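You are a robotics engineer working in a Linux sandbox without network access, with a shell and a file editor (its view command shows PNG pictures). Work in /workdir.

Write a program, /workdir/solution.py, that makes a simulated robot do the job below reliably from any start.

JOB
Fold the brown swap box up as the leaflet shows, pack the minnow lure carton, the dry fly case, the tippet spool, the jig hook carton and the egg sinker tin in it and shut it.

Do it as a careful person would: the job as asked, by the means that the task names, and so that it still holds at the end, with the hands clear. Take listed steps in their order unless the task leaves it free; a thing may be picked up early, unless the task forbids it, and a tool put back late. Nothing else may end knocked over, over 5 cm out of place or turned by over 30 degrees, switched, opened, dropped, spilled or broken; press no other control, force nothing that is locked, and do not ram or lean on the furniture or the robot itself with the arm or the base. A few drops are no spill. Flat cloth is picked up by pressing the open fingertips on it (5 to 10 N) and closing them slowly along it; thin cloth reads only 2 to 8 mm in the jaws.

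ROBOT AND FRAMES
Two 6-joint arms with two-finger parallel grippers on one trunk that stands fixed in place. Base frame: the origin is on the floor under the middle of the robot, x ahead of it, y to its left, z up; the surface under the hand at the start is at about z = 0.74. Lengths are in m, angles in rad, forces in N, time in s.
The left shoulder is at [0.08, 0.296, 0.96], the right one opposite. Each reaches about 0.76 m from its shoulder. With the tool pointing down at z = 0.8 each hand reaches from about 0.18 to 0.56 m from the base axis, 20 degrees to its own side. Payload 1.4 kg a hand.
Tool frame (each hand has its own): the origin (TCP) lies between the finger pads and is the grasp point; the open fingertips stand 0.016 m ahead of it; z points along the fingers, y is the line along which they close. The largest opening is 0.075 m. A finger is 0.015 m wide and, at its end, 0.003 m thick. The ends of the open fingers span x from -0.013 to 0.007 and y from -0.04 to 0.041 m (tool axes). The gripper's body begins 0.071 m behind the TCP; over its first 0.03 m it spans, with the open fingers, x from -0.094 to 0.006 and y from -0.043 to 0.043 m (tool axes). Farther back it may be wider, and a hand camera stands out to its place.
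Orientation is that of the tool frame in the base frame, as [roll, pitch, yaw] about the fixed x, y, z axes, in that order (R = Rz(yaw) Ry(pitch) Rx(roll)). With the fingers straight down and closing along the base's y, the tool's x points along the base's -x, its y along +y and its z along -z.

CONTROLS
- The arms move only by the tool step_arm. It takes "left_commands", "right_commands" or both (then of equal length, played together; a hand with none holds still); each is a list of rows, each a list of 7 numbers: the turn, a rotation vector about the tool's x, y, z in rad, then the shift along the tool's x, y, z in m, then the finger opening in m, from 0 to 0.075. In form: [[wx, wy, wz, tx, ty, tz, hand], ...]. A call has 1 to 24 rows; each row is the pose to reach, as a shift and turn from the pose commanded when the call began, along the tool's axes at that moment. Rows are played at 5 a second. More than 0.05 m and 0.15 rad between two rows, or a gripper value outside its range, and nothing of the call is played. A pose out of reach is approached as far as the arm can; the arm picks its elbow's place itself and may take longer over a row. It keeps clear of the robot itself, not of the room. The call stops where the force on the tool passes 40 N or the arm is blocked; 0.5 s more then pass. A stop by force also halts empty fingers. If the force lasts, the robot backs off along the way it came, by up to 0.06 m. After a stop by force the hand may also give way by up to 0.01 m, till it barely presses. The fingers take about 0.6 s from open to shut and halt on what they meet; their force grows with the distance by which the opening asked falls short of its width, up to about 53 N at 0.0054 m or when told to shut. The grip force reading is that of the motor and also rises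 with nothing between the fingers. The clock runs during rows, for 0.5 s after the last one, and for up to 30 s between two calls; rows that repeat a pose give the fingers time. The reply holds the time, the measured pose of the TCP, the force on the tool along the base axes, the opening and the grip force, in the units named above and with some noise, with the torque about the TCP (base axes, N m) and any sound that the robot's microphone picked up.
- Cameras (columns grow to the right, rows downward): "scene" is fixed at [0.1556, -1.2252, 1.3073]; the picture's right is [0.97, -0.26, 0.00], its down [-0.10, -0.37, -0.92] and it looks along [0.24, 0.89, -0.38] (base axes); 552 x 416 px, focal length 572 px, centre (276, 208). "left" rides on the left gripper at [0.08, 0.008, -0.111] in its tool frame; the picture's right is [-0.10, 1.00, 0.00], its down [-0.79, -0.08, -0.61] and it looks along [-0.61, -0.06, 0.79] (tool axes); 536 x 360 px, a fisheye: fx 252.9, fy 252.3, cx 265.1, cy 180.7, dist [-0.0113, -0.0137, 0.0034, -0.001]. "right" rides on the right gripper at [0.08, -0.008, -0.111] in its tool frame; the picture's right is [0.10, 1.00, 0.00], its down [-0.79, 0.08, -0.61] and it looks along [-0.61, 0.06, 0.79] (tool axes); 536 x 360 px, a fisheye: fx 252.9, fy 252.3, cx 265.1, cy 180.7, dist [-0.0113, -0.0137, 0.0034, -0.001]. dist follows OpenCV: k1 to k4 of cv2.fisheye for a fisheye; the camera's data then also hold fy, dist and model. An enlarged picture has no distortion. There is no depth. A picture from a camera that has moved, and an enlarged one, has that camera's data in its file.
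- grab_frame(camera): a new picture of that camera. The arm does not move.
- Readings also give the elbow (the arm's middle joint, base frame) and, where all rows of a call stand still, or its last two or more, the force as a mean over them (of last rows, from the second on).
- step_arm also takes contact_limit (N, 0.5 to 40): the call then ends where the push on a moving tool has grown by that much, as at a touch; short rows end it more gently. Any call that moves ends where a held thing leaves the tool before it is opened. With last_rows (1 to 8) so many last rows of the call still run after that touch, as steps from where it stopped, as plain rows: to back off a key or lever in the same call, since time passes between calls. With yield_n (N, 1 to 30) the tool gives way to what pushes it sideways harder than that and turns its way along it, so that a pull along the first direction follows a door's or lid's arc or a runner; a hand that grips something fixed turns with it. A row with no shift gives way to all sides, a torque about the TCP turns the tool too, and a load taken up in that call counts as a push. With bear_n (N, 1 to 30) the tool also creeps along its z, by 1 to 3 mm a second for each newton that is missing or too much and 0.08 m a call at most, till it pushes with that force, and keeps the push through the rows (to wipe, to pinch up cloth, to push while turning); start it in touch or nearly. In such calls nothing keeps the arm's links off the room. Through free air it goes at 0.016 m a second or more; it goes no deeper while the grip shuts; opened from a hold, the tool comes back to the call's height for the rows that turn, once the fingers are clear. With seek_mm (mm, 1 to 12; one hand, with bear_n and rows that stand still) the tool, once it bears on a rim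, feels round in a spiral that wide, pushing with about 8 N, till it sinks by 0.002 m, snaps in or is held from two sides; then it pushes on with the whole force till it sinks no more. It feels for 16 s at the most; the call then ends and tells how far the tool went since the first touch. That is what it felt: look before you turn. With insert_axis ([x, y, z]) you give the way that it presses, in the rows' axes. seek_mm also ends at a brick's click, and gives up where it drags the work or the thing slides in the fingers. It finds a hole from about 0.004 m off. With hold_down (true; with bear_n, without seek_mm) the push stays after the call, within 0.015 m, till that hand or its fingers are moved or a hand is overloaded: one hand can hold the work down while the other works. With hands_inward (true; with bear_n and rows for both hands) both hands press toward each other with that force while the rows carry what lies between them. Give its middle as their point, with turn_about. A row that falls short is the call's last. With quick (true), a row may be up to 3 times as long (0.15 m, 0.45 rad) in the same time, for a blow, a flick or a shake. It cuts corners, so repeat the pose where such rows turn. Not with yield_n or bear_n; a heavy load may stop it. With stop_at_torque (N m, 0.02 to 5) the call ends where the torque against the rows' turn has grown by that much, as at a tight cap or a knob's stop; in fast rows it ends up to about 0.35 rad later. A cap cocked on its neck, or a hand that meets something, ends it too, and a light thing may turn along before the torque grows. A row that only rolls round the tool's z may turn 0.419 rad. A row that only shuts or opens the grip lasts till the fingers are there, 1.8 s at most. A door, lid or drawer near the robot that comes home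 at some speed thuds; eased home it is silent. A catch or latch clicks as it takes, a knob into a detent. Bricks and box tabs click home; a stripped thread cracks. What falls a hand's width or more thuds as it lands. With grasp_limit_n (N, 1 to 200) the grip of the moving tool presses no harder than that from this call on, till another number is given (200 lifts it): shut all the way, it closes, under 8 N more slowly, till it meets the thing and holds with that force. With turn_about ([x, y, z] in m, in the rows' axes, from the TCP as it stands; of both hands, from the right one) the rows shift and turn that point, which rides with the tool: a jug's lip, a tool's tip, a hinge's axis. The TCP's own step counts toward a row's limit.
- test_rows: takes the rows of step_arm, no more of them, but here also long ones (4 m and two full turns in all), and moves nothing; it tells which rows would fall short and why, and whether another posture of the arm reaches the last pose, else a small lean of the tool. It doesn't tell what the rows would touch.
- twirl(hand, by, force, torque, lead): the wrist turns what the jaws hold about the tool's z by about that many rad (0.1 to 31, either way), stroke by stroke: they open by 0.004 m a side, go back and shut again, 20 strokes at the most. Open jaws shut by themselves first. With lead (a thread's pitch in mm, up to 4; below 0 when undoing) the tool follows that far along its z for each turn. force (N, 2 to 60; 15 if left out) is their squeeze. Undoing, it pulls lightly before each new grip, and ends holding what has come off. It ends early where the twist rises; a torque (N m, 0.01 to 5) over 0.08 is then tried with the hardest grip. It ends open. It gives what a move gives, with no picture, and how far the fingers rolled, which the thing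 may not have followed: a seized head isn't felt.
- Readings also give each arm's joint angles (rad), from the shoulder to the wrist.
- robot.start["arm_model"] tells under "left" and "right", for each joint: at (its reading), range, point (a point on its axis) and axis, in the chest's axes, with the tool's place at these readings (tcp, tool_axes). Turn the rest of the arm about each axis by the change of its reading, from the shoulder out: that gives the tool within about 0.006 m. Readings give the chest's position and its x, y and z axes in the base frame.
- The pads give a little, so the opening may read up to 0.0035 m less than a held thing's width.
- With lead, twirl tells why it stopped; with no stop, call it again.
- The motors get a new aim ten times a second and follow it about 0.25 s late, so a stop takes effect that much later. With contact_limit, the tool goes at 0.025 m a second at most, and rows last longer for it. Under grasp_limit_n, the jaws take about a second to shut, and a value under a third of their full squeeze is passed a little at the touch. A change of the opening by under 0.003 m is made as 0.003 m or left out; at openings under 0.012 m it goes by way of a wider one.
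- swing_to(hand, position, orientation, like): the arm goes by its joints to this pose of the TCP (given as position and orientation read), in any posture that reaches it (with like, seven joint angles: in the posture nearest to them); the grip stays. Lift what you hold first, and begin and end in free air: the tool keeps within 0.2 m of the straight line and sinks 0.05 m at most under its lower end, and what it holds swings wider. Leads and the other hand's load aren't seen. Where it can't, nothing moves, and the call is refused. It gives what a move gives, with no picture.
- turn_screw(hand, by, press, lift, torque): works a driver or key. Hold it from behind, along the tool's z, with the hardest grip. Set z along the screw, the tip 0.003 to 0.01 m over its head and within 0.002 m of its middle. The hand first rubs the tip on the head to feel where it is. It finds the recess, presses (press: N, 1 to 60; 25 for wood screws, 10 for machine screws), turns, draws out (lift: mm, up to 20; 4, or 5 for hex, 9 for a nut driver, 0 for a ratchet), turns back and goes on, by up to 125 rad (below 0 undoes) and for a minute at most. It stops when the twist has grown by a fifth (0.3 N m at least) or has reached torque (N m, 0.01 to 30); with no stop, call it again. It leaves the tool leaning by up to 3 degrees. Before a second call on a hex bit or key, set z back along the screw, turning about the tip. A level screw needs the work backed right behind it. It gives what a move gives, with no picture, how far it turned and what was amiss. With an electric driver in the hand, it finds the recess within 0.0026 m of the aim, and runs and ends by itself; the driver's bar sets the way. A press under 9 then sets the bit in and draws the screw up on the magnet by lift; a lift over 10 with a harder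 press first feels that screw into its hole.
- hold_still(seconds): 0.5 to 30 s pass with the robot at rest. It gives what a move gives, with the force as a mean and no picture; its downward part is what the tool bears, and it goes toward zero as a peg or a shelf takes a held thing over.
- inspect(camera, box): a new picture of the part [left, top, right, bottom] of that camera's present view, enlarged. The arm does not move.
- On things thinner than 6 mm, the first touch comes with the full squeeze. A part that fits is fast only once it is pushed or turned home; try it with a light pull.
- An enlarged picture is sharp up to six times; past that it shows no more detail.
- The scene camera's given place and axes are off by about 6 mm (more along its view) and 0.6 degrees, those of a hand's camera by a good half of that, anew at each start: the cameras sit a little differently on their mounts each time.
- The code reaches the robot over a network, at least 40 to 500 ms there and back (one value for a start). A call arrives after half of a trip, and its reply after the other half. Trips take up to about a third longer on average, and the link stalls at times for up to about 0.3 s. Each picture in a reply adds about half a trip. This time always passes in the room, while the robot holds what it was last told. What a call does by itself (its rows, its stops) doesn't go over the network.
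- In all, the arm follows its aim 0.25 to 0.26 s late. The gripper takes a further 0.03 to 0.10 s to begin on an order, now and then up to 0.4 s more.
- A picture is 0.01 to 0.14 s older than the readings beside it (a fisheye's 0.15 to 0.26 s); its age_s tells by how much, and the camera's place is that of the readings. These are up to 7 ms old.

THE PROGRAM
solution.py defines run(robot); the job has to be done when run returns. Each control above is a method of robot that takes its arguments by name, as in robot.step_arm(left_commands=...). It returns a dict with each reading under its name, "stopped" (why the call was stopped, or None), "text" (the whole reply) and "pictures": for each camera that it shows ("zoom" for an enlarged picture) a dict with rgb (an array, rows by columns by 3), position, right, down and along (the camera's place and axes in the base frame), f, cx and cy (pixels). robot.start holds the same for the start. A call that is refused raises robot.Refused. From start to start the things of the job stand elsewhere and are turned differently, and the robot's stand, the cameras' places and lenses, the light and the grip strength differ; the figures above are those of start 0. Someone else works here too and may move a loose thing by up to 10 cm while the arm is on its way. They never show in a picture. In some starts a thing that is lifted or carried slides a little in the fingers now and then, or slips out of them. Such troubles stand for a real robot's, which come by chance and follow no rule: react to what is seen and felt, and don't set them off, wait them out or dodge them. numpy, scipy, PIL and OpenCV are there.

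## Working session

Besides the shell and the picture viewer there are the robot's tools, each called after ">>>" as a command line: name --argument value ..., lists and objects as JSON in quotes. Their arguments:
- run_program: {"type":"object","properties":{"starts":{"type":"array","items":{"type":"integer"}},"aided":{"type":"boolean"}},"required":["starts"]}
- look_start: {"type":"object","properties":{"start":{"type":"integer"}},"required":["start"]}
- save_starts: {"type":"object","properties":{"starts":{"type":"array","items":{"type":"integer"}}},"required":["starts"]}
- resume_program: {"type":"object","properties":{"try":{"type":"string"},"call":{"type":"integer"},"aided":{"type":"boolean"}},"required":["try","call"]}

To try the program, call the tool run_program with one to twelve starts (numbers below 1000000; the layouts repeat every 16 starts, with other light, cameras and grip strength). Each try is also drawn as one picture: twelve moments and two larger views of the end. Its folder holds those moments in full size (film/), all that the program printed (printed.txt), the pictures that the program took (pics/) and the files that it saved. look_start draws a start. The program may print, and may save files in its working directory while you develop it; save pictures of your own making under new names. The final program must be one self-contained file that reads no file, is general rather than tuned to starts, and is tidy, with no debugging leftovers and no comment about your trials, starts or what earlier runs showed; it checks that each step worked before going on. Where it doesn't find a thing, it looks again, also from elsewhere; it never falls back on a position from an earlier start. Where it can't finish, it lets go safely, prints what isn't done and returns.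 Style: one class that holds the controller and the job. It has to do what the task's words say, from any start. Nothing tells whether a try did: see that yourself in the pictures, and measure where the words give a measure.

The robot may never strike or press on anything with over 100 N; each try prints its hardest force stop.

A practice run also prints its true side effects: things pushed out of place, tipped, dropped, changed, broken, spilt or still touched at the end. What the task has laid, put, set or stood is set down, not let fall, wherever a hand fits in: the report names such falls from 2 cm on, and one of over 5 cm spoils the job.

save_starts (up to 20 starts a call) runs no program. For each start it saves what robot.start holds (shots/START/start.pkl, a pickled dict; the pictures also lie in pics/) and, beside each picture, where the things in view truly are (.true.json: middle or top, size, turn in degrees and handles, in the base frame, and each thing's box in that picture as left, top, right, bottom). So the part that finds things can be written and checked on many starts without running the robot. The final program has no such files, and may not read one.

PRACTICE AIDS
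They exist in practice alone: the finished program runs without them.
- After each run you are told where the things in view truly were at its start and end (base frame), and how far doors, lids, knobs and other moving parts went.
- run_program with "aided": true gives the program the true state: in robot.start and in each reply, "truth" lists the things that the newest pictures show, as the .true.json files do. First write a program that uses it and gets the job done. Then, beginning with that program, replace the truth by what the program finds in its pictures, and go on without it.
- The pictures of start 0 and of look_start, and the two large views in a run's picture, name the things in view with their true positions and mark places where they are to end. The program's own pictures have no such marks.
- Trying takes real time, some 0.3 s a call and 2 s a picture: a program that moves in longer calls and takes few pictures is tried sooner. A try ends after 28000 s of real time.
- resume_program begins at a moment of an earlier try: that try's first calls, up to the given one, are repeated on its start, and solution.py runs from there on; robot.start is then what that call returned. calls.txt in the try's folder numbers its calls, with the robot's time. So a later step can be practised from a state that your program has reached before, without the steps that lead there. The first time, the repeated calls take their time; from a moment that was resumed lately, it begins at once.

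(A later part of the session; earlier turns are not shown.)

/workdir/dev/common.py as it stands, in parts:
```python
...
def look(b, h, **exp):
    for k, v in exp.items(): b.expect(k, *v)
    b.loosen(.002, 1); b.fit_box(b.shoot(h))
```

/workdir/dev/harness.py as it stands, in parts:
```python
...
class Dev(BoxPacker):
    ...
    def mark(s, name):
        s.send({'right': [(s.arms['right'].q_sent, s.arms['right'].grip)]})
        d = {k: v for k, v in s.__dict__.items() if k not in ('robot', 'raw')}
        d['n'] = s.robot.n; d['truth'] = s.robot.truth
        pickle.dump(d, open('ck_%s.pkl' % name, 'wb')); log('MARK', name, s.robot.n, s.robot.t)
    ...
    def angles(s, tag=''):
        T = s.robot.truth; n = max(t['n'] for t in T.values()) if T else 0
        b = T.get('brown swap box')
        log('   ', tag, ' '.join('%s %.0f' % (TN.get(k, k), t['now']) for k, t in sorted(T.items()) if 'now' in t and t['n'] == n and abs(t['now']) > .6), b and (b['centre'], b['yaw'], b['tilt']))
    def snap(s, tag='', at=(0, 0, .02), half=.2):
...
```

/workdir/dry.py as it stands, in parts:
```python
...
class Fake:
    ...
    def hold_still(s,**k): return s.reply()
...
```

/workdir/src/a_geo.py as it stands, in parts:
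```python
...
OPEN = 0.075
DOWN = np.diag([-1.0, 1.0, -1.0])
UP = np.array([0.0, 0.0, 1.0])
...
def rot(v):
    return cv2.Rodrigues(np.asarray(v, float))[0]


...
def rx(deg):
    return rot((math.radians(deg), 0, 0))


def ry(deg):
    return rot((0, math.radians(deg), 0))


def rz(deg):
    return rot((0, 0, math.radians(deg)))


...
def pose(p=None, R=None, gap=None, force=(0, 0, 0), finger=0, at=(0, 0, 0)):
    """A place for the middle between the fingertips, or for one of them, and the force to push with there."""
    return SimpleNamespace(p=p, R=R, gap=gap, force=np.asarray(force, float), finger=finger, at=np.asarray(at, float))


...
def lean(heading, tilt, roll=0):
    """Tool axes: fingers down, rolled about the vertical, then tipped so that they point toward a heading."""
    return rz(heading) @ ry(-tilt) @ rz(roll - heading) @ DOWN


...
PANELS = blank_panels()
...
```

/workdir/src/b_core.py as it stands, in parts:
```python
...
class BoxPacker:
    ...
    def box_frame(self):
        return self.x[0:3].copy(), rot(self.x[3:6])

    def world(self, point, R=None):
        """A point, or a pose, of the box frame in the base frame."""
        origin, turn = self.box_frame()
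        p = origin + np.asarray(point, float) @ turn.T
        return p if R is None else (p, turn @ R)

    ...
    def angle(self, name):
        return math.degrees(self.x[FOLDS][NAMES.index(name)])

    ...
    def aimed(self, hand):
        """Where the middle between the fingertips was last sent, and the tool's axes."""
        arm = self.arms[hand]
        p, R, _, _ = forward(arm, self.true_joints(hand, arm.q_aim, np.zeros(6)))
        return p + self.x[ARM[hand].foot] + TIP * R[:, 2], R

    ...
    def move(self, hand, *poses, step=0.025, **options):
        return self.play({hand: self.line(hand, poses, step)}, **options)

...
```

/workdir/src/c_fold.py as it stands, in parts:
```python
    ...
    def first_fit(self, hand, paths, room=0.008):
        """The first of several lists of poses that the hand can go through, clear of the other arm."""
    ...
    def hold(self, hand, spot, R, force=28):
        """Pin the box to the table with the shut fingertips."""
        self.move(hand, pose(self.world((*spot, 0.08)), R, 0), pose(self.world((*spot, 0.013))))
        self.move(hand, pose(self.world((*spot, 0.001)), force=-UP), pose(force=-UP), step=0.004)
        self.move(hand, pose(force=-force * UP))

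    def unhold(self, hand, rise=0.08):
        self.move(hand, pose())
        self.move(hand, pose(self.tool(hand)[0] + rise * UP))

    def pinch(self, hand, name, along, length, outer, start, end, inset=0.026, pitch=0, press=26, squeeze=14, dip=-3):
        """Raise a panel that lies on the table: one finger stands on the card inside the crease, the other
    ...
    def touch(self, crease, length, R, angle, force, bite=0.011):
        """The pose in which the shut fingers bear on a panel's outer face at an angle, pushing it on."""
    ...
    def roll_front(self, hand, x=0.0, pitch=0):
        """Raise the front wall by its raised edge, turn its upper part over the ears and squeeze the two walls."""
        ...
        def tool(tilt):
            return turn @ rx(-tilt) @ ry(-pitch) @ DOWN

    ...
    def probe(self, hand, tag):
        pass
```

```bash
cd /workdir && cat src/c_fold.py dev/harness.py dev/common.py exp/e15.py exp/e16.py exp/e17.py mk.py
```

```text
    # ------------------------------------------------------------------ creases

    def clearance(self, hand, q, gap):
        """Room between an arm at these joint angles and the other one where it is."""
        other = self.arms[HANDS[hand == "left"]]
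        (a, ra), (b, rb) = arm_balls(self.arms[hand], q, gap), arm_balls(other, other.q, other.gap)
        return (np.linalg.norm(a[:, None] - b, axis=2) - ra[:, None] - rb).min()

    def first_fit(self, hand, paths, room=0.008):
        """The first of several lists of poses that the hand can go through, clear of the other arm."""
        for poses in paths:
            try:
                rows = BoxPacker.line(self, hand, poses, 0.03)
            except Failed:
                continue
            if min(self.clearance(hand, q, gap) for q, gap, _ in rows) > room:
                return poses
        raise Failed("the %s hand finds no way to %s" % (hand, np.round(poses[-1].p, 3)))

    def crease(self, name, along=0.0):
        """A point on a crease, its axis, and where its panel points when flat and when folded square."""
        panel = PANELS[name]
        R, t = panel_frames(self.x[FOLDS])[panel.parent]
        point, R = self.world(R @ (panel.pivot + along * np.abs(panel.axis)) + t, R)
        axis, up = R @ panel.axis, R[:, 2]
        crease = SimpleNamespace(point=point, axis=axis, out=np.cross(up, axis), up=up)
        crease.radial = lambda angle: cos(angle) * crease.out + sin(angle) * up
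        crease.onward = lambda angle: cos(angle) * up - sin(angle) * crease.out
        return crease

    def hold(self, hand, spot, R, force=28):
        """Pin the box to the table with the shut fingertips."""
        self.move(hand, pose(self.world((*spot, 0.08)), R, 0), pose(self.world((*spot, 0.013))))
        self.move(hand, pose(self.world((*spot, 0.001)), force=-UP), pose(force=-UP), step=0.004)
        self.move(hand, pose(force=-force * UP))

    def unhold(self, hand, rise=0.08):
        self.move(hand, pose())
        self.move(hand, pose(self.tool(hand)[0] + rise * UP))

    def pinch(self, hand, name, along, length, outer, start, end, inset=0.026, pitch=0, press=26, squeeze=14, dip=-3):
        """Raise a panel that lies on the table: one finger stands on the card inside the crease, the other
        grips the panel's edge against it, and the hand rolls about the first."""
        crease = self.crease(name, along)
        anchor = crease.point - inset * crease.out

        def straddle(span, roll, force, gap=None, rise=0.0):
            R = axes(-crease.onward(roll), outer * crease.radial(roll)) @ ry(pitch)
            return pose(anchor + rise * UP, R, span if gap is None else gap, -force * UP, at=(0, -outer * span / 2, 0))

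        span, bite = inset + length * cos(start), length * sin(start)
        wide = min(OPEN, span + 0.006)
        self.move(hand, straddle(wide, 0, 0, rise=0.06))
        self.reach(hand, straddle(wide, 0, 0, rise=0.012 + bite), straddle(wide, dip, 0, rise=0.008), step=0.01)
        self.move(hand, *[straddle(wide, dip, 1)] * 2, step=0.003)
        self.move(hand, straddle(wide, dip, press), step=0.003)
        self.move(hand, *[straddle(span, dip, press, span - 0.025)] * 6, step=0.003, grasp_limit_n=squeeze)
        rows = []
        for angle in np.linspace(start, end, 9)[1:]:
            x, z = inset + length * cos(angle), length * sin(angle) - CARD
            span = math.sqrt(x * x + z * z - bite * bite)
            roll = math.degrees(math.atan2(z, x) - math.atan2(bite, span))
            rows.append(straddle(span, roll, press, span - 0.025))
        self.move(hand, *rows, step=0.003)
        self.probe(hand, "pinch")
        self.move(hand, straddle(wide, 0.3 * roll, press / 2), straddle(wide, 0, 0, rise=0.002), step=0.004)
        self.move(hand, straddle(wide, 0, 0, rise=0.06), grasp_limit_n=200)

    def touch(self, crease, length, R, angle, force, bite=0.011):
        """The pose in which the shut fingers bear on a panel's outer face at an angle, pushing it on."""
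        radial, onward = crease.radial(angle), crease.onward(angle)
        finger = R[:, 2] - crease.axis * (R[:, 2] @ crease.axis)
        share, finger = np.linalg.norm(finger), unit(finger)
        face = np.cross(crease.axis, -finger)
        shape = np.array([[x, y, z] for x, y, z in ((.006, .003, 0), (-.006, .003, 0), (.006, .005, -bite), (-.006 - .8 * bite, .005, -bite))
                          for y in (y, -y)]) @ R.T
        if finger @ onward > 0:
            tip = crease.point + (length - bite) * radial - (CARD / 2 + (shape[:4] @ onward).max()) * onward
            return pose(tip, R, 0, force * onward)
        tip = crease.point + length * radial - CARD / 2 * onward + bite * share * finger - (shape[4:] @ face).max() * face
        tip[2] = max(tip[2], self.x[2] + 0.004)
        push = unit(onward + 2 * face)
        return pose(tip, R, 0, force * push / max(0.45, push @ onward))

    def fold_ear(self, hand, name, end=160):
        """Swing an ear in with the shut fingers, and past square so that it stays."""
        crease = self.crease(name, -0.005 * np.sign(PANELS[name].pivot[0]))
        inward, start = unit(crease.up * (1, 1, 0)), self.angle(name)

        def path(heading, tilt, sway):
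            def against(angle, force=0.0, off=0.0, rise=0.0):
                radial, onward = crease.radial(angle), crease.onward(angle)
                R = rot(np.cross(inward, UP) * math.radians(sway) * cos(angle)) @ lean(heading, tilt, heading)
                shape = fingertip(0.023 / -R[2, 2]) @ R.T
                weights = np.exp((shape @ onward - (shape @ onward).max()) / 0.003)
                tip = crease.point + (0.04 - weights @ shape @ radial / weights.sum()) * radial + rise * UP
                return pose(tip - (CARD / 2 + off + (shape @ onward).max()) * onward, R, 0, force * onward)

            return [against(start, 0, 0.008, rise) for rise in (0.06, 0.02, 0)] + \
                [against(angle, 1.2) for angle in np.linspace(start, end, 12)] + \
                [against(angle) for angle in np.linspace(end, 70, 4)[1:]] + [against(70, rise=0.07)]

        way = -1 if hand == "left" else 1
        poses = self.first_fit(hand, (path(way * heading, tilt, sway) for heading, tilt, sway in (
            (85, 30, 12), (80, 30, 6), (75, 35, 0), (65, 35, 0), (60, 40, 0), (50, 42, 0))))
        self.move(hand, *poses[:2])
        self.move(hand, *poses[2:15], step=0.006)
        self.probe(hand, "ear")
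        self.move(hand, *poses[15:], step=0.01)

    def on_panel(self, name, point, **angles):
        """Where a point of the flat blank comes to lie, and its panel's normal, if some creases had other angles."""
        folds = [math.radians(angles.get(key, self.angle(key))) for key in NAMES]
        R, t = panel_frames(folds)[name]
        point, R = self.world(R @ point + t, R)
        return point, R[:, 2]

    def roll_front(self, hand, x=0.0, pitch=0):
        """Raise the front wall by its raised edge, turn its upper part over the ears and squeeze the two walls."""
        _, turn = self.box_frame()
        crease = self.crease("front", x)

        def tool(tilt):
            return turn @ rx(-tilt) @ ry(-pitch) @ DOWN

        def under(angle, radius, force=0.0):
            tip = crease.point + radius * crease.radial(angle) - 0.002 * crease.onward(angle)
            tip[2] = max(tip[2], self.x[2] + 0.0025)
            return pose(tip, tool(45), 0, force * crease.onward(angle))

        def over(bend):
            tip, normal = self.on_panel("inner", vec(x, 0.159, -0.001), front=90, top=bend / 2, inner=bend / 2)
            tilt = np.interp(bend, (30, 90, 135, 170), (45, 22, 9, 0))
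            gap = (np.interp(bend, (90, 180), (0.088, 0.084)) - self.local(tip)[1]) / cos(tilt)
            force = np.interp(bend, (20, 60), (2, 4.5)) * (normal if bend < 90 else normal[2] * UP)
            return pose(tip, tool(tilt), gap, force, finger=-1)

        first = under(0, 0.104)
        self.move(hand, pose(first.p + 0.06 * UP, first.R, 0))
        self.reach(hand, pose(first.p + 0.006 * UP), step=0.012)
        self.move(hand, first, under(0, 0.083), step=0.003)
        self.probe(hand, "under")
        self.move(hand, *[under(angle, np.interp(angle, (0, 50), (0.083, 0.072)), 0.5 + angle / 60) for angle in range(5, 56, 10)], step=0.005)
        self.probe(hand, "a55")
        self.move(hand, *[under(angle, 0.072, 0.5 + angle / 60) for angle in range(65, 96, 10)], step=0.005)
        self.probe(hand, "a95")
        for bends in ((35, 50), (70, 90), (105, 120, 135), (150, 165, 180)):
            self.move(hand, *map(over, bends), step=0.003)
            self.probe(hand, "b%d" % bends[-1])
        self.move(hand, pose(gap=0), pose(gap=0), pose(gap=0), grasp_limit_n=30)
        self.probe(hand, "squeeze")
        self.move(hand, pose(gap=0.03), pose(), grasp_limit_n=200)
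        self.probe(hand, "opened")
        self.move(hand, pose(self.aimed(hand)[0] + 0.07 * UP))

    def probe(self, hand, tag):
        pass


import pickle, base64, zlib, time, traceback
np.set_printoptions(suppress=True, linewidth=200)
RECS = []
LOG = open('log.txt', 'w')
def log(*a):
    print(*a, file=LOG, flush=True)
class Counter:
    def __init__(s, r, n):
        s.r = r; s.n = n; s.start = r.start; s.Refused = r.Refused; s.truth = {}; s.t = 0; s.pics = 0; s.last = r.start
        s.eat(r.start)
    def eat(s, r):
        for t in r.get('truth') or []:
            s.truth[t['name'].replace('brown swap box ', '')] = dict(t, n=s.n)
    def __getattr__(s, k):
        f = getattr(s.r, k)
        def g(**a):
            s.n += 1
            r = f(**a); s.eat(r); s.t = r.get('time_s', s.t)
            if 'left_position' in r: s.last = r
            txt = r['text']
            if r.get('stopped'): log('#', s.n, 'STOP', r['stopped'][:90])
            odd = [l for l in txt.split('\n') if not l.startswith(('time_s', 'left_', 'right_', 'chest', 'left joints', 'right joints', 'truth', 'stops so far', 'stopped in')) and l.strip()]
            odd = [l for l in odd if 'joints allow' not in l and len(l) > (0 if k not in ('inspect', 'grab_frame') else 90)]
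            if odd: log('#', s.n, 'TEXT', [l[:260] for l in odd])
            return r
        return g
class Dev(BoxPacker):
    def __init__(s, robot):
        s.raw = robot
        if CHECK:
            d = pickle.loads(zlib.decompress(base64.b85decode(CHECK)))
            s.robot = Counter(robot, d.pop('n')); s.robot.truth = d.pop('truth'); s.__dict__.update(d)
            for a in s.arms.values(): a.__dict__.setdefault('wrench', np.zeros(6))
        else:
            BoxPacker.__init__(s, Counter(robot, 0))
    def note(s, reply):
        pass
    def line(s, hand, poses, step):
        rows = BoxPacker.line(s, hand, poses, step)
        c = min(s.clearance(hand, q, g) for q, g, _ in rows)
        if c < .015: log('   clearance', hand, round(c * 1e3), 'at call', s.robot.n + 1)
        return rows
    def rec(s, h):
        a = s.arms[h]; RECS.append((h, a.q_sent.copy(), a.q.copy(), a.force.copy(), vec(*s.robot.last[h + '_wrist_torque'])))
        pickle.dump(RECS, open('recs.pkl', 'wb'))
    def mark(s, name):
        s.send({'right': [(s.arms['right'].q_sent, s.arms['right'].grip)]})
        d = {k: v for k, v in s.__dict__.items() if k not in ('robot', 'raw')}
        d['n'] = s.robot.n; d['truth'] = s.robot.truth
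        pickle.dump(d, open('ck_%s.pkl' % name, 'wb')); log('MARK', name, s.robot.n, s.robot.t)
    def show(s, h, tag='', finger=0):
        p = s.finger(h, finger); a = s.arms[h]
        log('#', s.robot.n, tag, h, 't', s.robot.t, 'tip', (s.local(p) * 1e3).round(1), 'miss', (s.miss(h) * 1e3).round(1), np.degrees(unrot(s.tool(h)[1] @ s.aimed(h)[1].T)).round(1), 'F', a.force, 'gap', a.gap, 'grip', s.robot.last[h + '_grip_force'])
    def angles(s, tag=''):
        T = s.robot.truth; n = max(t['n'] for t in T.values()) if T else 0
        b = T.get('brown swap box')
        log('   ', tag, ' '.join('%s %.0f' % (TN.get(k, k), t['now']) for k, t in sorted(T.items()) if 'now' in t and t['n'] == n and abs(t['now']) > .6), b and (b['centre'], b['yaw'], b['tilt']))
    def snap(s, tag='', at=(0, 0, .02), half=.2):
        if not hasattr(s, 'scenepic'):
            s.scenepic = {k: v for k, v in s.robot.grab_frame(camera='scene')['pictures']['scene'].items() if k != 'rgb'}
        pic = s.scenepic
        Q = (s.world(at) - pic['position']) @ np.c_[pic['right'], pic['down'], pic['along']]
        u, v = project(pic, Q); w = half * pic['f'] / Q[2]
        r = s.robot.inspect(camera='scene', box=[int(max(0, u - w)), int(max(0, v - w * .75)), int(min(552, u + w)), int(min(416, v + w * .75))])
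        cv2.imwrite('s_%04d_%s.jpg' % (s.robot.n, tag), r['pictures']['zoom']['rgb'][:, :, ::-1])
        s.angles(tag)
    def fit_box(s, view, least=.5):
        tag = '%04d_%s' % (s.robot.n, view.camera)
        d = {k: v for k, v in view.__dict__.items() if k != 'rgb'}
        pickle.dump(dict(view=d, x=s.x, P=s.P, truth=s.robot.truth, n=s.robot.n, arms=s.arms), open('v_%s.pkl' % tag, 'wb'))
        hand = view.camera if view.camera in HANDS else 'right'
        before = s.local(s.tool(hand)[0]); r = BoxPacker.fit_box(s, view, least)
        cv2.imwrite('s_%s.jpg' % tag, overlay(s, view))
        T = {TN[k]: t['now'] for k, t in s.robot.truth.items() if k in TN and t['n'] == s.robot.n}
        log('  fit', tag, round(r, 2), len(getattr(view, 'good', [])), 'shift', ((s.local(s.tool(hand)[0]) - before) * 1e3).round(1),
            ' '.join('%s %.0f/%s' % (k, s.angle(k), '%.0f' % T[k] if k in T else '?') for k in NAMES[1:] if abs(s.angle(k) - T.get(k, s.angle(k))) > 2 or abs(s.angle(k) - math.degrees(view.x0[6 + NAMES.index(k)])) > 1.5))
        return r
    def view(s, camera, pic):
        v = BoxPacker.view(s, camera, pic); v.x0 = s.x.copy(); return v
def overlay(b, view, k=1.5):
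    im = cv2.resize(view.pic['rgb'][:, :, ::-1], None, fx=k, fy=k, interpolation=cv2.INTER_CUBIC)
    e = b.edge_profiles(view, 2.5)
    for uv, sc, sp in zip(e.uv, e.score, e.spread):
        j = sc.argmax(); ok = sc[j] > 5 and abs(e.d[j]) < sp + .25
        cv2.circle(im, tuple(np.round(((uv + .5) * k - .5) * 4).astype(int)), 5, (0, 255, 0) if ok else (0, 0, 255), -1, cv2.LINE_AA, 2)
    return im
def run(robot):
    b = Dev(robot)
    try:
        main(b)
    except Exception:
        log(traceback.format_exc()); print(traceback.format_exc()[-600:])
PARK = {'left': vec(.3, .38, .96), 'right': vec(.3, -.45, .96)}
def calibrate(b):
    s = b.raw.start
    V = {c: b.view(c, s['pictures'][c]) for c in ('scene', 'right')}
    b.find_blank(V.values()); log([b.fit_box(V['right']), b.fit_box(V['scene'])])
    b.move('right', pose(PARK['right'], DOWN, OPEN))
    for h in HANDS:
        foot = b.arms[h].points[0]
        for x, y, z, t, sd, r in [(-.06, -.02, .12, 0, 0, 0), (-.02, -.06, .05, 20, 25, 60), (0, 0, .08, 10, -25, 95), (.04, 0, .12, 35, 0, 0), (0, -.02, .05, 20, -30, -50), (-.04, .02, .1, 0, 20, -90), (-.05, 0, .03, 10, 0, 0)]:
            tip = b.world((x, y + (.03 if h == 'left' else -.03), z)); d = tip - foot
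            az = math.degrees(math.atan2(d[1], d[0])); extra = max(0, (np.hypot(d[0], d[1]) - .42) / .0045)
            R = rz(az) @ ry(-t - extra) @ rx(sd) @ rz(r) @ DOWN
            try:
                b.move(h, pose(tip, R, OPEN))
            except Failed as e:
                log(e); continue
            v = b.shoot(h); before = b.local(b.tool(h)[0])
            r = b.fit(v, b.finger_edges, [14, 8, 4, 2, 2] if b.P[ARM[h].mount, ARM[h].mount][4, 4] > .001 ** 2 else [2, 2])
            sh = b.fit_box(v)
            log(h, round(sh, 2), len(r), r.std().round(2), 'shift', ((b.local(b.tool(h)[0]) - before) * 1e3).round(1), 'miss', (b.miss(h) * 1e3).round(1))
        b.move(h, pose(b.tool(h)[0] + .06 * UP), pose(PARK[h], DOWN, 0))
    log('box', b.x[:6].round(4))
TRUE_OFF = vec(-.0045, -.0019)
TN = {'front wall': 'front', 'wall top': 'top', 'inner wall': 'inner', 'back wall': 'back', 'lid': 'lid', 'lid flap': 'flap'}
for _a, _k in (('right', 'N'), ('left', 'F')):
    TN.update({_a + ' side': 'side' + _k, _a + ' front ear': 'fear' + _k, _a + ' back ear': 'bear' + _k, _a + ' lid wing': 'wing' + _k})
def cheat(b, tag='cheat', at=(0, 0, .02), half=.2):
    b.snap(tag, at, half); T = b.robot.truth; n = max(t['n'] for t in T.values()); A, B = [], []
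    piv = {'right side': (-.1015, -.0005), 'left side': (.1015, -.0005), 'front wall': (0, .0815), 'back wall': (0, -.0815)}
    for k, p in piv.items():
        if k in T and T[k]['n'] == n: A.append(p); B.append(T[k]['pivot'][:2])
    box = T['brown swap box']; yaws = [math.radians((box['yaw'] + 360) % 360 - 180)]
    for k, s in (('right side', 90), ('left side', -90), ('front wall', 0), ('back wall', 180)):
        if k in T and T[k]['n'] == n: yaws.append((math.atan2(T[k]['axis'][1], T[k]['axis'][0]) - math.radians(s) + math.pi) % (2 * math.pi) - math.pi)
    yaw = np.mean(yaws[1:] or yaws); R = rot((0, 0, yaw))[:2, :2]
    c = np.mean([box['centre'][:2]] + [q - R @ p for p, q in zip(np.array(A), np.array(B))], 0)
    for k, t in T.items():
        if k in TN and t['n'] == n: b.expect(TN[k], t['now'], 1)
    b.x[:2] = c + TRUE_OFF; b.x[5] = yaw - .008
def now(b, name):
    return b.robot.truth[name]['now']
def _probe(s, hand, tag, at=None, half=.13):
    s.show(hand, tag)
    if tag in ('down', 'pressed', 'squeezed'): return
    if tag == 'pinch': return
    s.snap(tag, s.local(s.tool(hand)[0]) if at is None else at, half)
Dev.probe = _probe
def _hs(s, h, tag):
    v = s.shoot(h); cv2.imwrite('s_%04d_%s.jpg' % (s.robot.n, tag), overlay(s, v))
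Dev.hand_snap = _hs
def look(b, h, **exp):
    for k, v in exp.items(): b.expect(k, *v)
    b.loosen(.002, 1); b.fit_box(b.shoot(h))
def main(b):
    h = 'right'
    b.move(h, pose(gap=0), pose(gap=0), pose(gap=0), grasp_limit_n=200)
    R = lean(0, 0, -90); c = b.crease('sideF', -.055); th = b.angle('sideF')
    p0 = b.touch(c, .043, R, th, 0).p + .007 * c.out
    b.move(h, pose(p0 + .05 * UP, R, 0), pose(p0 + .01 * UP)); b.move(h, pose(p0), b.touch(c, .043, R, th, 1.5), step=.004)
    for top, F in ((45, 2.5), (80, 3), (135, 4), (145, 8)):
        R = lean(0, 0 if top < 50 else 10, -90)
        b.move(h, *[b.touch(c, .043, R, a, F) for a in np.linspace(th, top, 6)[1:]], step=.003); th = top; b.probe(h, 'th%d' % top)
    b.move(h, b.touch(c, .043, R, 110, 2), b.touch(c, .043, R, 80, 0), b.touch(c, .043, R, 60, 0), step=.005); b.move(h, pose(b.tool(h)[0] + .06 * UP))
    look(b, h, sideF=(60, 20), fearF=(-3, 4), bearF=(-3, 4)); b.mark('far')
    if b.angle('sideF') < 60: return
    b.fold_ear(h, 'bearF', lean(80, 30, 80), 160, 6); look(b, h, bearF=(65, 25), sideF=(b.angle('sideF'), 3))
    b.move(h, pose(b.world((-.06, -.15, .1)), lean(45, 10, -30)))
    b.fold_ear(h, 'bearN', lean(85, 30, 85), 160); look(b, h, bearN=(65, 25), sideN=(b.angle('sideN'), 3)); b.mark('bears')
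    b.move(h, pose(b.world((-.03, -.15, .1))))
    b.unhold('left'); b.move('left', pose(b.world((0, .16, .12))))
    b.hold(h, (0, -.045), lean(75, 35, 75), 20); h = 'left'
    b.move(h, pose(b.world((.1, .14, .1)), lean(-40, 30, -40))); look(b, h)
    b.fold_ear(h, 'fearF', lean(-80, 35, -80), 160); look(b, h, fearF=(65, 25), sideF=(b.angle('sideF'), 3))
    b.move(h, pose(b.world((-.08, .16, .1))))
    b.fold_ear(h, 'fearN', lean(-85, 35, -85), 160); look(b, h, fearN=(65, 25), sideN=(b.angle('sideN'), 3)); b.snap('ears'); b.mark('fears')
def main(b):
    h = 'right'
    b.move(h, pose(b.world((-.03, -.15, .1))))
    b.unhold('left'); b.move('left', pose(b.world((0, .16, .12))))
    b.hold(h, (0, -.045), lean(75, 35, 75), 20); h = 'left'
    b.move(h, pose(b.world((.1, .14, .1)), lean(-50, 30, -50))); look(b, h)
    b.fold_ear(h, 'fearF'); look(b, h, fearF=(65, 25), sideF=(b.angle('sideF'), 3))
    b.move(h, pose(b.world((-.08, .16, .1))))
    b.fold_ear(h, 'fearN'); look(b, h, fearN=(65, 25), sideN=(b.angle('sideN'), 3)); b.snap('ears')
    b.move(h, pose(b.world((-.05, .3, .17)), lean(-60, 20, -20))); b.unhold('right'); b.mark('fears')
    h = 'right'
    b.move(h, pose(b.world((-.025, .1, .11)), DOWN, OPEN)); look(b, h)
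    b.pinch(h, 'inner', -.025, .042, 1, 0, 35); look(b, h, inner=(8, 6), top=(2, 2))
    b.pinch(h, 'inner', -.025, .042, 1, b.angle('inner') + b.angle('top'), 55); look(b, h, inner=(12, 8), top=(5, 3)); b.snap('pinched')
    b.move(h, pose(b.world((0, -.03, .12)), gap=0))
    b.hold(h, (0, -.035), lean(75, 35, 75), 24); b.mark('ready')
    h = 'left'
    b.move(h, pose(b.world((0, .185, .08)), rx(-45) @ DOWN, 0)); look(b, h)
    b.roll_front(h); b.snap('end'); b.mark('front')
def main(b):
    h = 'right'
    R = lean(0, 10, -90); c = b.crease('sideF', -.055)
    for F, wait in ((8, 30), (8, 90), (14, 0), (14, 60)):
        th = b.angle('sideF') - 15
        p0 = b.touch(c, .043, R, th, 0).p
        b.move(h, pose(p0 + .04 * UP, R, 0), pose(p0), step=.01)
        b.move(h, *[b.touch(c, .043, R, a, 4, .008) for a in np.linspace(th, 135, 8)[1:]], b.touch(c, .043, R, 145, F, .008), step=.003); b.probe(h, 'top')
        for _ in range(wait // 30): b.robot.hold_still(seconds=30)
        if wait: b.probe(h, 'waited')
        b.move(h, b.touch(c, .043, R, 125, 2), b.touch(c, .043, R, 95, 0), b.touch(c, .043, R, 75, 0), step=.005); b.move(h, pose(b.tool(h)[0] + .06 * UP))
        look(b, h, sideF=(85, 8), fearF=(-8, 6), bearF=(-8, 6)); b.angles('REST'); b.mark('far%d_%d' % (F, wait))
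import sys,base64,zlib,glob,pickle
# mk.py exp.py [ckfile]
src=''.join(open(f).read() for f in sorted(glob.glob('src/*.py')))
ck=''
if len(sys.argv)>2:
    raw=open(sys.argv[2],'rb').read(); ck=base64.b85encode(zlib.compress(raw)).decode(); print('resume at call',pickle.loads(raw)['n'])
open('solution.py','w').write(src+'\nCHECK = %r\n'%ck+open('dev/harness.py').read()+open('dev/common.py').read()+open(sys.argv[1]).read())
```

```bash
cd /workdir
grep -E "ear |fit " runs/030_start15/log.txt | cut -c1-260 | tail -12; echo; cut -c1-250 runs/031_start15/log.txt | grep -v clearance | tail -42; ls runs/031_start15 | tr '\n' ' '
```

```text
  fit 0292_right 0.88 170 shift [ 0.7 -0.3  0.1] sideF 72/73 bearF -1/-1 sideN 79/83
# 297 ear right t 375.1 tip [ 93.5 -43.   23.2] miss [ 3.7  1.3 -0.6] [ 0.7 -0.7 -0.1] F [-4.3 -1.5  1.6] gap 0.0 grip 40.0
    ear {'Nside': 82.9, 'Nfront ear': -6.6, 'Nback ear': -6.6, 'Fside': 66.4, 'Ffront ear': -1.4, 'Fback ear': 160.7} ([0.425, -0.099, 0.741], 177.0, 0)
  fit 0302_right 0.93 252 shift [0.2 0.2 0. ] sideF 66/66 bearF 86/83 sideN 79/83
# 307 ear right t 399.2 tip [-92.2 -43.3  19.8] miss [-4.9  0.7 -2.3] [ 0.2  1.3 -0.3] F [-2.4 -1.8  1.4] gap 0.0 grip 39.3
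    ear {'Nside': 77.0, 'Nfront ear': -6.6, 'Nback ear': 161.7, 'Fside': 66.3, 'Ffront ear': -1.4} ([0.425, -0.099, 0.741], 177.0, 0)
  fit 0312_right 0.87 276 shift [0.6 0.1 0.8] sideN 75/77 bearN 85/84
  fit 0323_left 0.96 213 shift [ 2.4 -0.6  2.2] bearF 85/83

# 372 pinch right t 502.1 tip [-28.4 131.4  12.8] miss [-3.3  0.7 -2.8] [0.6 0.1 0.2] F [ 4.   2.7 22.3] gap 0.0583 grip 6.2
  fit 0376_right 0.85 234 shift [ 0.3  2.5 -0.2] top 5/13 inner 10/0 fearF 83/85 fearN 81/84
    pinched {'Nside': 77.3, 'Nfront ear': 83.7, 'Nback ear': 83.5, 'wall top': 12.6, 'Fside': 64.8, 'Ffront ear': 85.3} ([0.426, -0.101, 0.742], 177.0, 0)
MARK ready 382 518.7
  fit 0385_left 0.92 290 shift [2.3 0.6 0.3] top 5/13 inner 8/0 bearF 86/83 fearN 81/84
# 393 under left t 531.4 tip [  4.9 167.7   0.5] miss [ 5.1  2.9 -2. ] [ 1.  -0.7  0.7] F [-2.7  2.9  2.6] gap 0.0 grip 39.4
    under {'Nside': 77.3, 'Nfront ear': 83.7, 'Nback ear': 83.5, 'wall top': 12.6, 'Fside': 64.8, 'Fback ear': 82.8} ([0.426, -0.101, 0.741], 177.0, 0)
# 395 a55 left t 535.5 tip [  4.2 131.3  52.8] miss [ 4.6  6.7 -6.6] [ 2.  -0.4  1.3] F [ 0.5  4.6 -2.8] gap 0.0 grip 39.4
    a55 {'Nside': 77.3, 'Nfront ear': 83.7, 'front wall': 31.6, 'Nback ear': 83.5, 'wall top': 30.3, 'inner wall': 9.4, 'Ffront ear': 85.3, 'Fback ear': 82.8} ([0.426, -0.101, 0.741], 177.0, 0)
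# 397 a95 left t 538.8 tip [ 2.7 72.7 77.2] miss [ 2.4 -4.6  3.8] [-0.2 -1.1  0.2] F [-3.2  2.9  1.1] gap 0.0 grip 39.4
    a95 {'Nside': 77.3, 'Nfront ear': 87.8, 'front wall': 83.7, 'Nback ear': 83.5, 'wall top': 23.9, 'inner wall': 6.3, 'Ffront ear': 88.2, 'Fback ear': 82.8} ([0.426, -0.101, 0.741], 177.0, 0)
# 399 b50 left t 540.8 tip [ 2.4 64.7 65.4] miss [ 1.9 -8.8  6.2] [-1.4 -0.7 -0.2] F [-6.2  3.8  3.5] gap 0.0353 grip 0.3
    b50 {'Nside': 77.2, 'Nfront ear': 106.6, 'front wall': 93.7, 'Nback ear': 83.5, 'wall top': 29.6, 'inner wall': 9.3, 'Ffront ear': 105.6, 'Fback ear': 82.8} ([0.426, -0.101, 0.741], 177.0, 0)
# 401 b90 left t 543.3 tip [ 0.9 56.7 51.3] miss [  0.2 -11.8   7.6] [-1.6 -0.5 -0.3] F [-10.    4.5   5.8] gap 0.0418 grip 2.1
    b90 {'Nside': 76.5, 'Nfront ear': 124.2, 'front wall': 96.0, 'Nback ear': 83.5, 'wall top': 48.9, 'inner wall': 12.5, 'Ffront ear': 120.9, 'Fback ear': 82.8} ([0.426, -0.101, 0.741], 177.0, 0)
# 403 b135 left t 546.0 tip [ 2.3 54.4 48.3] miss [  1.4 -15.6  21.8] [-3.6 -0.  -0.1] F [-7.6  5.9  7.6] gap 0.0331 grip 1.1
    b135 {'Nside': 75.3, 'Nfront ear': 134.9, 'front wall': 98.2, 'Nback ear': 83.5, 'wall top': 56.0, 'inner wall': 12.5, 'Ffront ear': 130.1, 'Fback ear': 82.8} ([0.426, -0.101, 0.741], 177.0, 0)
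# 405 b180 left t 548.0 tip [ 3.6 47.1 50.1] miss [  1.9 -31.1  33.6] [-6.4 -1.4 -0.1] F [-5.9  2.2  7. ] gap 0.0126 grip 0.8
    b180 {'Nside': 77.1, 'Nfront ear': 131.3, 'front wall': 96.6, 'Nback ear': 83.5, 'wall top': 61.0, 'inner wall': 13.1, 'Ffront ear': 131.9, 'Fback ear': 82.8} ([0.426, -0.101, 0.741], 177.0, 0)
# 407 squeeze left t 549.7 tip [ 4.7 42.8 49.3] miss [  2.7 -35.5  32.9] [-6.7 -1.7 -0. ] F [ 3.4 -5.1  8.9] gap 0.0 grip 39.3
    squeeze {'Nside': 79.2, 'Nfront ear': 130.7, 'front wall': 95.5, 'Nback ear': 83.5, 'wall top': 64.5, 'inner wall': 12.8, 'Ffront ear': 132.0, 'Fback ear': 82.8} ([0.426, -0.101, 0.741], 177.0, 0)
# 409 opened left t 551.0 tip [ 5.  56.1 48.1] miss [  3.7 -22.2  31.6] [-5.  -1.1 -0. ] F [-1.6 -1.5  7.9] gap 0.0302 grip 0.7
    opened {'Nside': 79.5, 'Nfront ear': 131.1, 'front wall': 95.3, 'Nback ear': 83.5, 'wall top': 65.4, 'inner wall': 12.5, 'Ffront ear': 131.8, 'Fback ear': 82.8} ([0.426, -0.101, 0.741], 177.0, 0)
Traceback (most recent call last):
  File "solution.py", line 985, in run
    main(b)
    ~~~~^^^
  File "solution.py", line 1059, in main
    b.roll_front(h); b.snap('end'); b.mark('front')
    ~~~~~~~~~~~~^^^
  File "solution.py", line 888, in roll_front
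    self.move(hand, pose(self.aimed(hand)[0] + 0.07 * UP))
    ~~~~~~~~~^^^^^^^^^^^^^^^^^^^^^^^^^^^^^^^^^^^^^^^^^^^^^
  File "solution.py", line 480, in move
    return self.play({hand: self.line(hand, poses, step)}, **options)
                            ~~~~~~~~~^^^^^^^^^^^^^^^^^^^
  File "solution.py", line 934, in line
    rows = BoxPacker.line(s, hand, poses, step)
  File "solution.py", line 419, in line
    raise Failed("the %s hand does not reach %s" % (hand, np.round(p, 3)))
<run_path>.Failed: the left hand does not reach [ 0.422 -0.024  0.827]

calls.txt ck_fears.pkl ck_ready.pkl film film.png log.txt pics printed.txt s_0323_left.jpg s_0327_ear.jpg s_0330_left.jpg s_0335_ear.jpg s_0338_left.jpg s_0339_ears.jpg s_0346_right.jpg s_0361_right.jpg s_0376_right.jpg s_0377_pinched.jpg s_0385_left.jpg s_0394_under.jpg s_0396_a55.jpg s_0398_a95.jpg s_0400_b50.jpg s_0402_b90.jpg s_0404_b135.jpg s_0406_b180.jpg s_0408_squeeze.jpg s_0410_opened.jpg solution.py v_0323_left.pkl v_0330_left.pkl v_0338_left.pkl v_0346_right.pkl v_0361_right.pkl v_0376_right.pkl v_0385_left.pkl 
```

```bash
cd /workdir && python3 - <<'E'
s=open('src/c_fold.py').read()
s=s.replace('''    def fold_ear(self, hand, name, end=160):''','''    def overfold(self, hand, name, R, along, force=14):
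        """Push a side that stands off the table far past square, and keep it there till the crease has set."""
        crease, start = self.crease(name, along), self.angle(name)

        def against(angle, force=0.0):
            return self.touch(crease, 0.043, R, angle, force, np.interp(angle, (90, 130), (0.011, 0.008)))

        outside = against(start).p + 0.008 * crease.out
        self.move(hand, pose(outside + 0.05 * UP, R, 0), pose(outside + 0.01 * UP))
        self.move(hand, pose(outside), *[against(angle, 1.5 + angle / 50) for angle in np.linspace(start, 135, 16)],
                  against(146, force), step=0.003)
        self.robot.hold_still(seconds=20)
        self.probe(hand, "overfold")
        self.move(hand, against(130, 2), against(100), against(75), step=0.005)
        self.move(hand, pose(self.tool(hand)[0] + 0.06 * UP))

    def square_side(self, hand, name, R, along):
        """Nudge a side that has sagged outward upright again."""
        crease, start = self.crease(name, along), min(self.angle(name), 85) - 12
        poses = [self.touch(crease, 0.043, R, angle, force) for angle, force in ((start, 0), (85, 1), (96, 2), (start, 0))]
        self.move(hand, pose(poses[0].p + 0.05 * UP, R, 0))
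        self.move(hand, *poses, step=0.005)
        self.move(hand, pose(poses[0].p + 0.05 * UP))

    def fold_ear(self, hand, name, end=150):''')
s=s.replace('''        self.move(hand, *poses[2:15], step=0.006)
''','''        self.move(hand, *poses[2:15], step=0.006)
        self.robot.hold_still(seconds=15)
''')
s=s.replace("self.move(hand, pose(self.aimed(hand)[0] + 0.07 * UP))","self.move(hand, pose(self.aimed(hand)[0] + 0.05 * UP, self.aimed(hand)[1] @ ry(-15)))")
open('src/c_fold.py','w').write(s)
E
cat > exp/e18.py <<'E'
def main(b):
    h = 'right'
    b.move(h, pose(b.world((-.06, -.12, .1)), lean(0, 10, 0)))
    b.overfold(h, 'sideN', lean(0, 10, 60), -.055); look(b, h, sideN=(85, 8), fearN=(-15, 8), bearN=(-15, 8)); b.angles('REST'); b.mark('sides')
    b.fold_ear(h, 'bearN'); look(b, h, bearN=(80, 15), sideN=(b.angle('sideN'), 3))
    b.move(h, pose(b.world((.03, -.15, .1))))
    b.fold_ear(h, 'bearF'); look(b, h, bearF=(80, 15), sideF=(b.angle('sideF'), 3)); b.angles('REST')
    b.move(h, pose(b.world((-.03, -.15, .1))))
    b.unhold('left'); b.move('left', pose(b.world((0, .16, .12))))
    b.hold(h, (0, -.045), lean(75, 35, 75), 20); h = 'left'
    b.move(h, pose(b.world((.1, .14, .1)), lean(-50, 30, -50))); look(b, h)
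    b.fold_ear(h, 'fearF'); look(b, h, fearF=(80, 15), sideF=(b.angle('sideF'), 3)); b.angles('REST')
    b.square_side(h, 'sideF', lean(-65, 35, -65), .05); b.snap('sqF')
    b.move(h, pose(b.world((-.08, .16, .1))))
    b.fold_ear(h, 'fearN'); look(b, h, fearN=(80, 15), sideN=(b.angle('sideN'), 3)); b.angles('REST')
    b.square_side(h, 'sideN', lean(-85, 30, -85), .05); b.snap('ears')
    b.move(h, pose(b.world((-.05, .3, .17)), lean(-60, 20, -20))); b.unhold('right'); b.mark('fears')
    h = 'right'
    b.move(h, pose(b.world((-.025, .1, .11)), DOWN, OPEN)); look(b, h, sideN=(87, 3), sideF=(87, 3))
    b.pinch(h, 'inner', -.025, .042, 1, 0, 35); look(b, h, inner=(0, 1), top=(8, 6))
    b.pinch(h, 'inner', -.025, .042, 1, b.angle('inner') + b.angle('top'), 55); look(b, h, inner=(0, 1), top=(12, 8)); b.snap('pinched')
    b.move(h, pose(b.world((0, -.03, .12)), gap=0))
    b.hold(h, (0, -.035), lean(75, 35, 75), 24); b.mark('ready')
    h = 'left'
    b.move(h, pose(b.world((0, .185, .08)), rx(-45) @ DOWN, 0)); look(b, h)
    b.roll_front(h); b.snap('end'); b.mark('front')
E
python3 mk.py exp/e18.py runs/032_start15/ck_far14_60.pkl && python3 dry.py 15 | tail -20; cat dry.py | head -60
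```

```text
resume at call 338
   clearance right 10 at call 340
   clearance right -23 at call 341
   clearance right -21 at call 345
   clearance right 12 at call 346
dry ok 456 calls 194 s
"""dry run of solution.py on ideal kinematics: dry.py [start]"""
import sys,os,pickle,numpy as np,runpy
from scipy.spatial.transform import Rotation
os.makedirs('/tmp/dry',exist_ok=True); os.system('rm -f /tmp/dry/*'); os.chdir('/tmp/dry')
M=runpy.run_path('/workdir/solution.py')
start=pickle.load(open('/workdir/shots/%s/start.pkl'%(sys.argv[1] if len(sys.argv)>1 else 15),'rb'))
class Fake:
    Refused=RuntimeError
    def __init__(s): s.start=start; s.t=0
    def bind(s,b):
        s.b=b; s.cmd={h:a.sent for h,a in b.arms.items()}; s.q={h:a.q.copy() for h,a in b.arms.items()}; s.g={h:a.gap for h,a in b.arms.items()}
    def reply(s):
        r=dict(text='',stopped=None,time_s=round(s.t,1))
        for h in s.cmd:
            r[h+'_position']=s.cmd[h][0]; r[h+'_orientation']=Rotation.from_matrix(s.cmd[h][1]).as_euler('xyz'); r[h+'_joint angles']=np.insert(s.q[h],2,0)
            r[h+'_finger_gap']=s.g[h]; r[h+'_ft_force']=[0,0,0]; r[h+'_wrist_torque']=[0,0,0]; r[h+'_grip_force']=0
        return r
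    def step_arm(s,**k):
        for h in s.cmd:
            rows=k.get(h+'_commands')
            if not rows: continue
            p0,R0=s.cmd[h]; last=np.zeros(6); s.t+=.2*len(rows)+.7
            for r in rows:
                r=np.array(r); assert np.linalg.norm(r[3:6]-last[3:])<=.05 and np.linalg.norm(M['unrot'](M['rot'](r[:3])@M['rot'](last[:3]).T))<=.15,('row too long',r,last); last=r[:6]
                s.cmd[h]=(p0+R0@r[3:6],R0@M['rot'](r[:3])); s.q[h],_=M['inverse'](s.b.arms[h],*s.cmd[h],s.q[h]); s.g[h]=r[6]
        return s.reply()
    def hold_still(s,**k): return s.reply()
    def grab_frame(s,camera): return dict(text='',pictures={camera:start['pictures'][camera]})
    def inspect(s,camera,box): return dict(text='',pictures={'zoom':start['pictures'][camera]})
f=Fake(); b=M['Dev'](f); f.bind(b); M['main'].__globals__['cheat']=lambda b,*a,**k:None; b.robot.truth; b.dry=True
b.fit_box=lambda v:0.; b.settle=lambda *a,**k:None; b.mark=lambda n:None
M['main'](b); print('dry ok',b.robot.n,'calls',round(f.t),'s')
os.system('grep clearance log.txt')
```

```bash
cd /workdir && python3 - <<'E'
s=open('src/c_fold.py').read()
a=s.index('    def overfold'); b=s.index('    def fold_ear')
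s=s[:a]+'''    def side_grips(self, hand, crease):
        """Tool axes that lay the back of a finger against a side, leaning away from the other hand, best first."""
        way = -90 if hand == "left" else 90
        along = self.box_frame()[1] @ lean(way, 30, way)
        for swing, sway in ((0, 15), (0, 5), (15, 5), (15, -5), (30, -5), (30, -15)):
            yield rot(crease.axis * -math.radians(sway)) @ rz(-swing * way / 90) @ along

    def overfold(self, hand, name, along, force=14):
        """Push a side that stands off the table far past square, and keep it there till the crease has set."""
        crease, start = self.crease(name, along), self.angle(name)

        def path(R):
            def against(angle, force=0.0):
                return self.touch(crease, 0.043, R, angle, force, np.interp(angle, (90, 130), (0.011, 0.008)))

            outside = against(start).p + 0.008 * crease.out
            return [pose(outside + 0.05 * UP, R, 0), pose(outside + 0.01 * UP), pose(outside)] + \\
                [against(angle, 1.5 + angle / 50) for angle in np.linspace(start, 135, 16)] + \\
                [against(146, force), against(130, 2), against(100), against(70), pose(against(70).p + 0.05 * UP)]

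        poses = self.first_fit(hand, map(path, self.side_grips(hand, crease)))
        self.move(hand, *poses[:2])
        self.move(hand, *poses[2:20], step=0.003)
        self.robot.hold_still(seconds=20)
        self.probe(hand, "overfold")
        self.move(hand, *poses[20:], step=0.008)

    def square_side(self, hand, name, along):
        """Nudge a side that has sagged outward upright again."""
        crease, start = self.crease(name, along), min(self.angle(name), 85) - 15

        def path(R):
            poses = [self.touch(crease, 0.043, R, angle, force) for angle, force in ((start, 0), (85, 1), (96, 2), (start, 0))]
            return [pose(poses[0].p + 0.05 * UP, R, 0), *poses, pose(poses[0].p + 0.05 * UP)]

        poses = self.first_fit(hand, map(path, self.side_grips(hand, crease)))
        self.move(hand, poses[0])
        self.move(hand, *poses[1:], step=0.007)

'''+s[b:]
open('src/c_fold.py','w').write(s)
s=open('exp/e18.py').read()
s=s.replace("'sideN', lean(0, 10, 60), -.055","'sideN', -.055").replace("lean(-65, 35, -65), .05",".05").replace("lean(-85, 30, -85), .05",".05")
s=s.replace("b.move(h, pose(b.world((-.06, -.12, .1)), lean(0, 10, 0)))","b.move(h, pose(b.world((0, -.16, .1)), lean(45, 15, 0)))")
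open('exp/e18.py','w').write(s)
E
python3 - <<'E'
import sys; sys.path.insert(0,'/workdir')
import runpy; M=runpy.run_path('/workdir/src/a_geo.py'); globals().update(M)
for n in ('sideN','sideF'):
    ax=PANELS[n].axis; print(n,(rot(ax*-math.radians(15))@lean(90,30,90))[:,2].round(2))
E
python3 mk.py exp/e18.py runs/032_start15/ck_far14_60.pkl && python3 dry.py 15 | tail -20
```

```text
sideN [ 0.22  0.5  -0.84]
sideF [-0.22  0.5  -0.84]
resume at call 338
dry ok 454 calls 194 s
```

>>> resume_program --try "runs/032_start15" --call 338 --aided true

```text
start 15: the program ran to its end; ended at 897 s after 129 calls; force stops 0; side effects: swap box is still touched; picture: runs/033_start15/film.png
truly, at the start (base frame, m): brown swap box middle [0.4, -0.09, 0.741], turned -180.0 degrees; minnow lure carton middle [0.505, 0.23, 0.76], turned -90.0 degrees; brown swap box inside top [0.4, -0.092, 0.743], turned -180.0 degrees; dry fly case middle [0.42, 0.27, 0.757], turned -90.0 degrees; tippet spool middle [0.49, 0.136, 0.757], turned 102.0 degrees; jig hook carton middle [0.42, 0.178, 0.757], turned -90.0 degrees; egg sinker tin middle [0.339, 0.27, 0.758], turned 23.0 degrees; brown swap box right side middle [0.277, -0.09, 0.741], turned to 0.0 degrees (shut 90.0, open 0.0); brown swap box right front ear middle [0.277, 0.015, 0.741], turned to -0.0 degrees (shut 90.0, open 0.0); brown swap box front wall middle [0.4, 0.013, 0.741], turned to -0.0 degrees (shut 90.0, open 0.0); brown swap box right back ear middle [0.277, -0.193, 0.741], turned to 0.0 degrees (shut 90.0, open 0.0); brown swap box wall top middle [0.4, 0.038, 0.741], turned to -0.0 degrees (shut 90.0, open 0.0); brown swap box inner wall middle [0.4, 0.062, 0.741], turned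 to 0.0 degrees (shut 90.0, open 0.0); brown swap box back wall middle [0.4, -0.194, 0.741], turned to -0.0 degrees (shut 90.0, open 0.0); swap goods board middle [0.4, 0.23, 0.744], turned -90.0 degrees; brown swap box right lid wing middle [0.287, -0.294, 0.741], turned to 0.0 degrees (shut 90.0, open 0.0)
truly, at the end (base frame, m): brown swap box middle [0.424, -0.098, 0.741], turned 176.0 degrees; minnow lure carton middle [0.505, 0.23, 0.76], turned -90.0 degrees; brown swap box inside top [0.423, -0.1, 0.743], turned 176.0 degrees; dry fly case middle [0.42, 0.27, 0.757], turned -90.0 degrees; tippet spool middle [0.49, 0.138, 0.757], turned 103.0 degrees; jig hook carton middle [0.42, 0.178, 0.757], turned -90.0 degrees; egg sinker tin middle [0.339, 0.27, 0.758], turned 23.0 degrees; brown swap box back wall middle [0.417, -0.201, 0.741], turned to 0.0 degrees (shut 90.0, open 0.0); brown swap box right back ear middle [0.34, -0.17, 0.764], turned to 93.1 degrees (shut 90.0, open 0.0); brown swap box front wall middle [0.43, 0.005, 0.742], turned to 0.2 degrees (shut 90.0, open 0.0); brown swap box right front ear middle [0.353, -0.016, 0.764], turned to 91.6 degrees (shut 90.0, open 0.0); brown swap box wall top middle [0.432, 0.029, 0.742], turned to 5.7 degrees (shut 90.0, open 0.0); brown swap box left front ear middle [0.503, -0.028, 0.763], turned to 96.1 degrees (shut 90.0, open 0.0); brown swap box right side middle [0.321, -0.091, 0.763], turned to 87.2 degrees (shut 90.0, open 0.0); brown swap box inner wall middle [0.434, 0.054, 0.745], turned to 1.3 degrees (shut 90.0, open 0.0); brown swap box left side middle [0.525, -0.105, 0.763], turned to 89.4 degrees (shut 90.0, open 0.0)
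truly, parts that move: brown swap box right side turns from 90 (shut) to 0 (open) degrees: 0 at the start, 0 to 145.4 on the way, 87.2 at the end; brown swap box right front ear turns from 90 (shut) to 0 (open) degrees: -0 at the start, -26.3 to 153.5 on the way, 91.6 at the end; brown swap box front wall turns from 90 (shut) to 0 (open) degrees: -0 at the start, -0.1 to 0.2 on the way, 0.2 at the end; brown swap box right back ear turns from 90 (shut) to 0 (open) degrees: 0 at the start, -26.3 to 155.6 on the way, 93.1 at the end; brown swap box wall top turns from 90 (shut) to 0 (open) degrees: -0 at the start, -0 to 19.2 on the way, 5.7 at the end; brown swap box inner wall turns from 90 (shut) to 0 (open) degrees: 0 at the start, -1.1 to 14.7 on the way, 1.3 at the end; brown swap box back wall turns from 90 (shut) to 0 (open) degrees: -0 at the start, -0 to -0 on the way, 0 at the end; brown swap box right lid wing turns from 90 (shut) to 0 (open) degrees: 0 at the start, 0 to 0 on the way, 0 at the end
```

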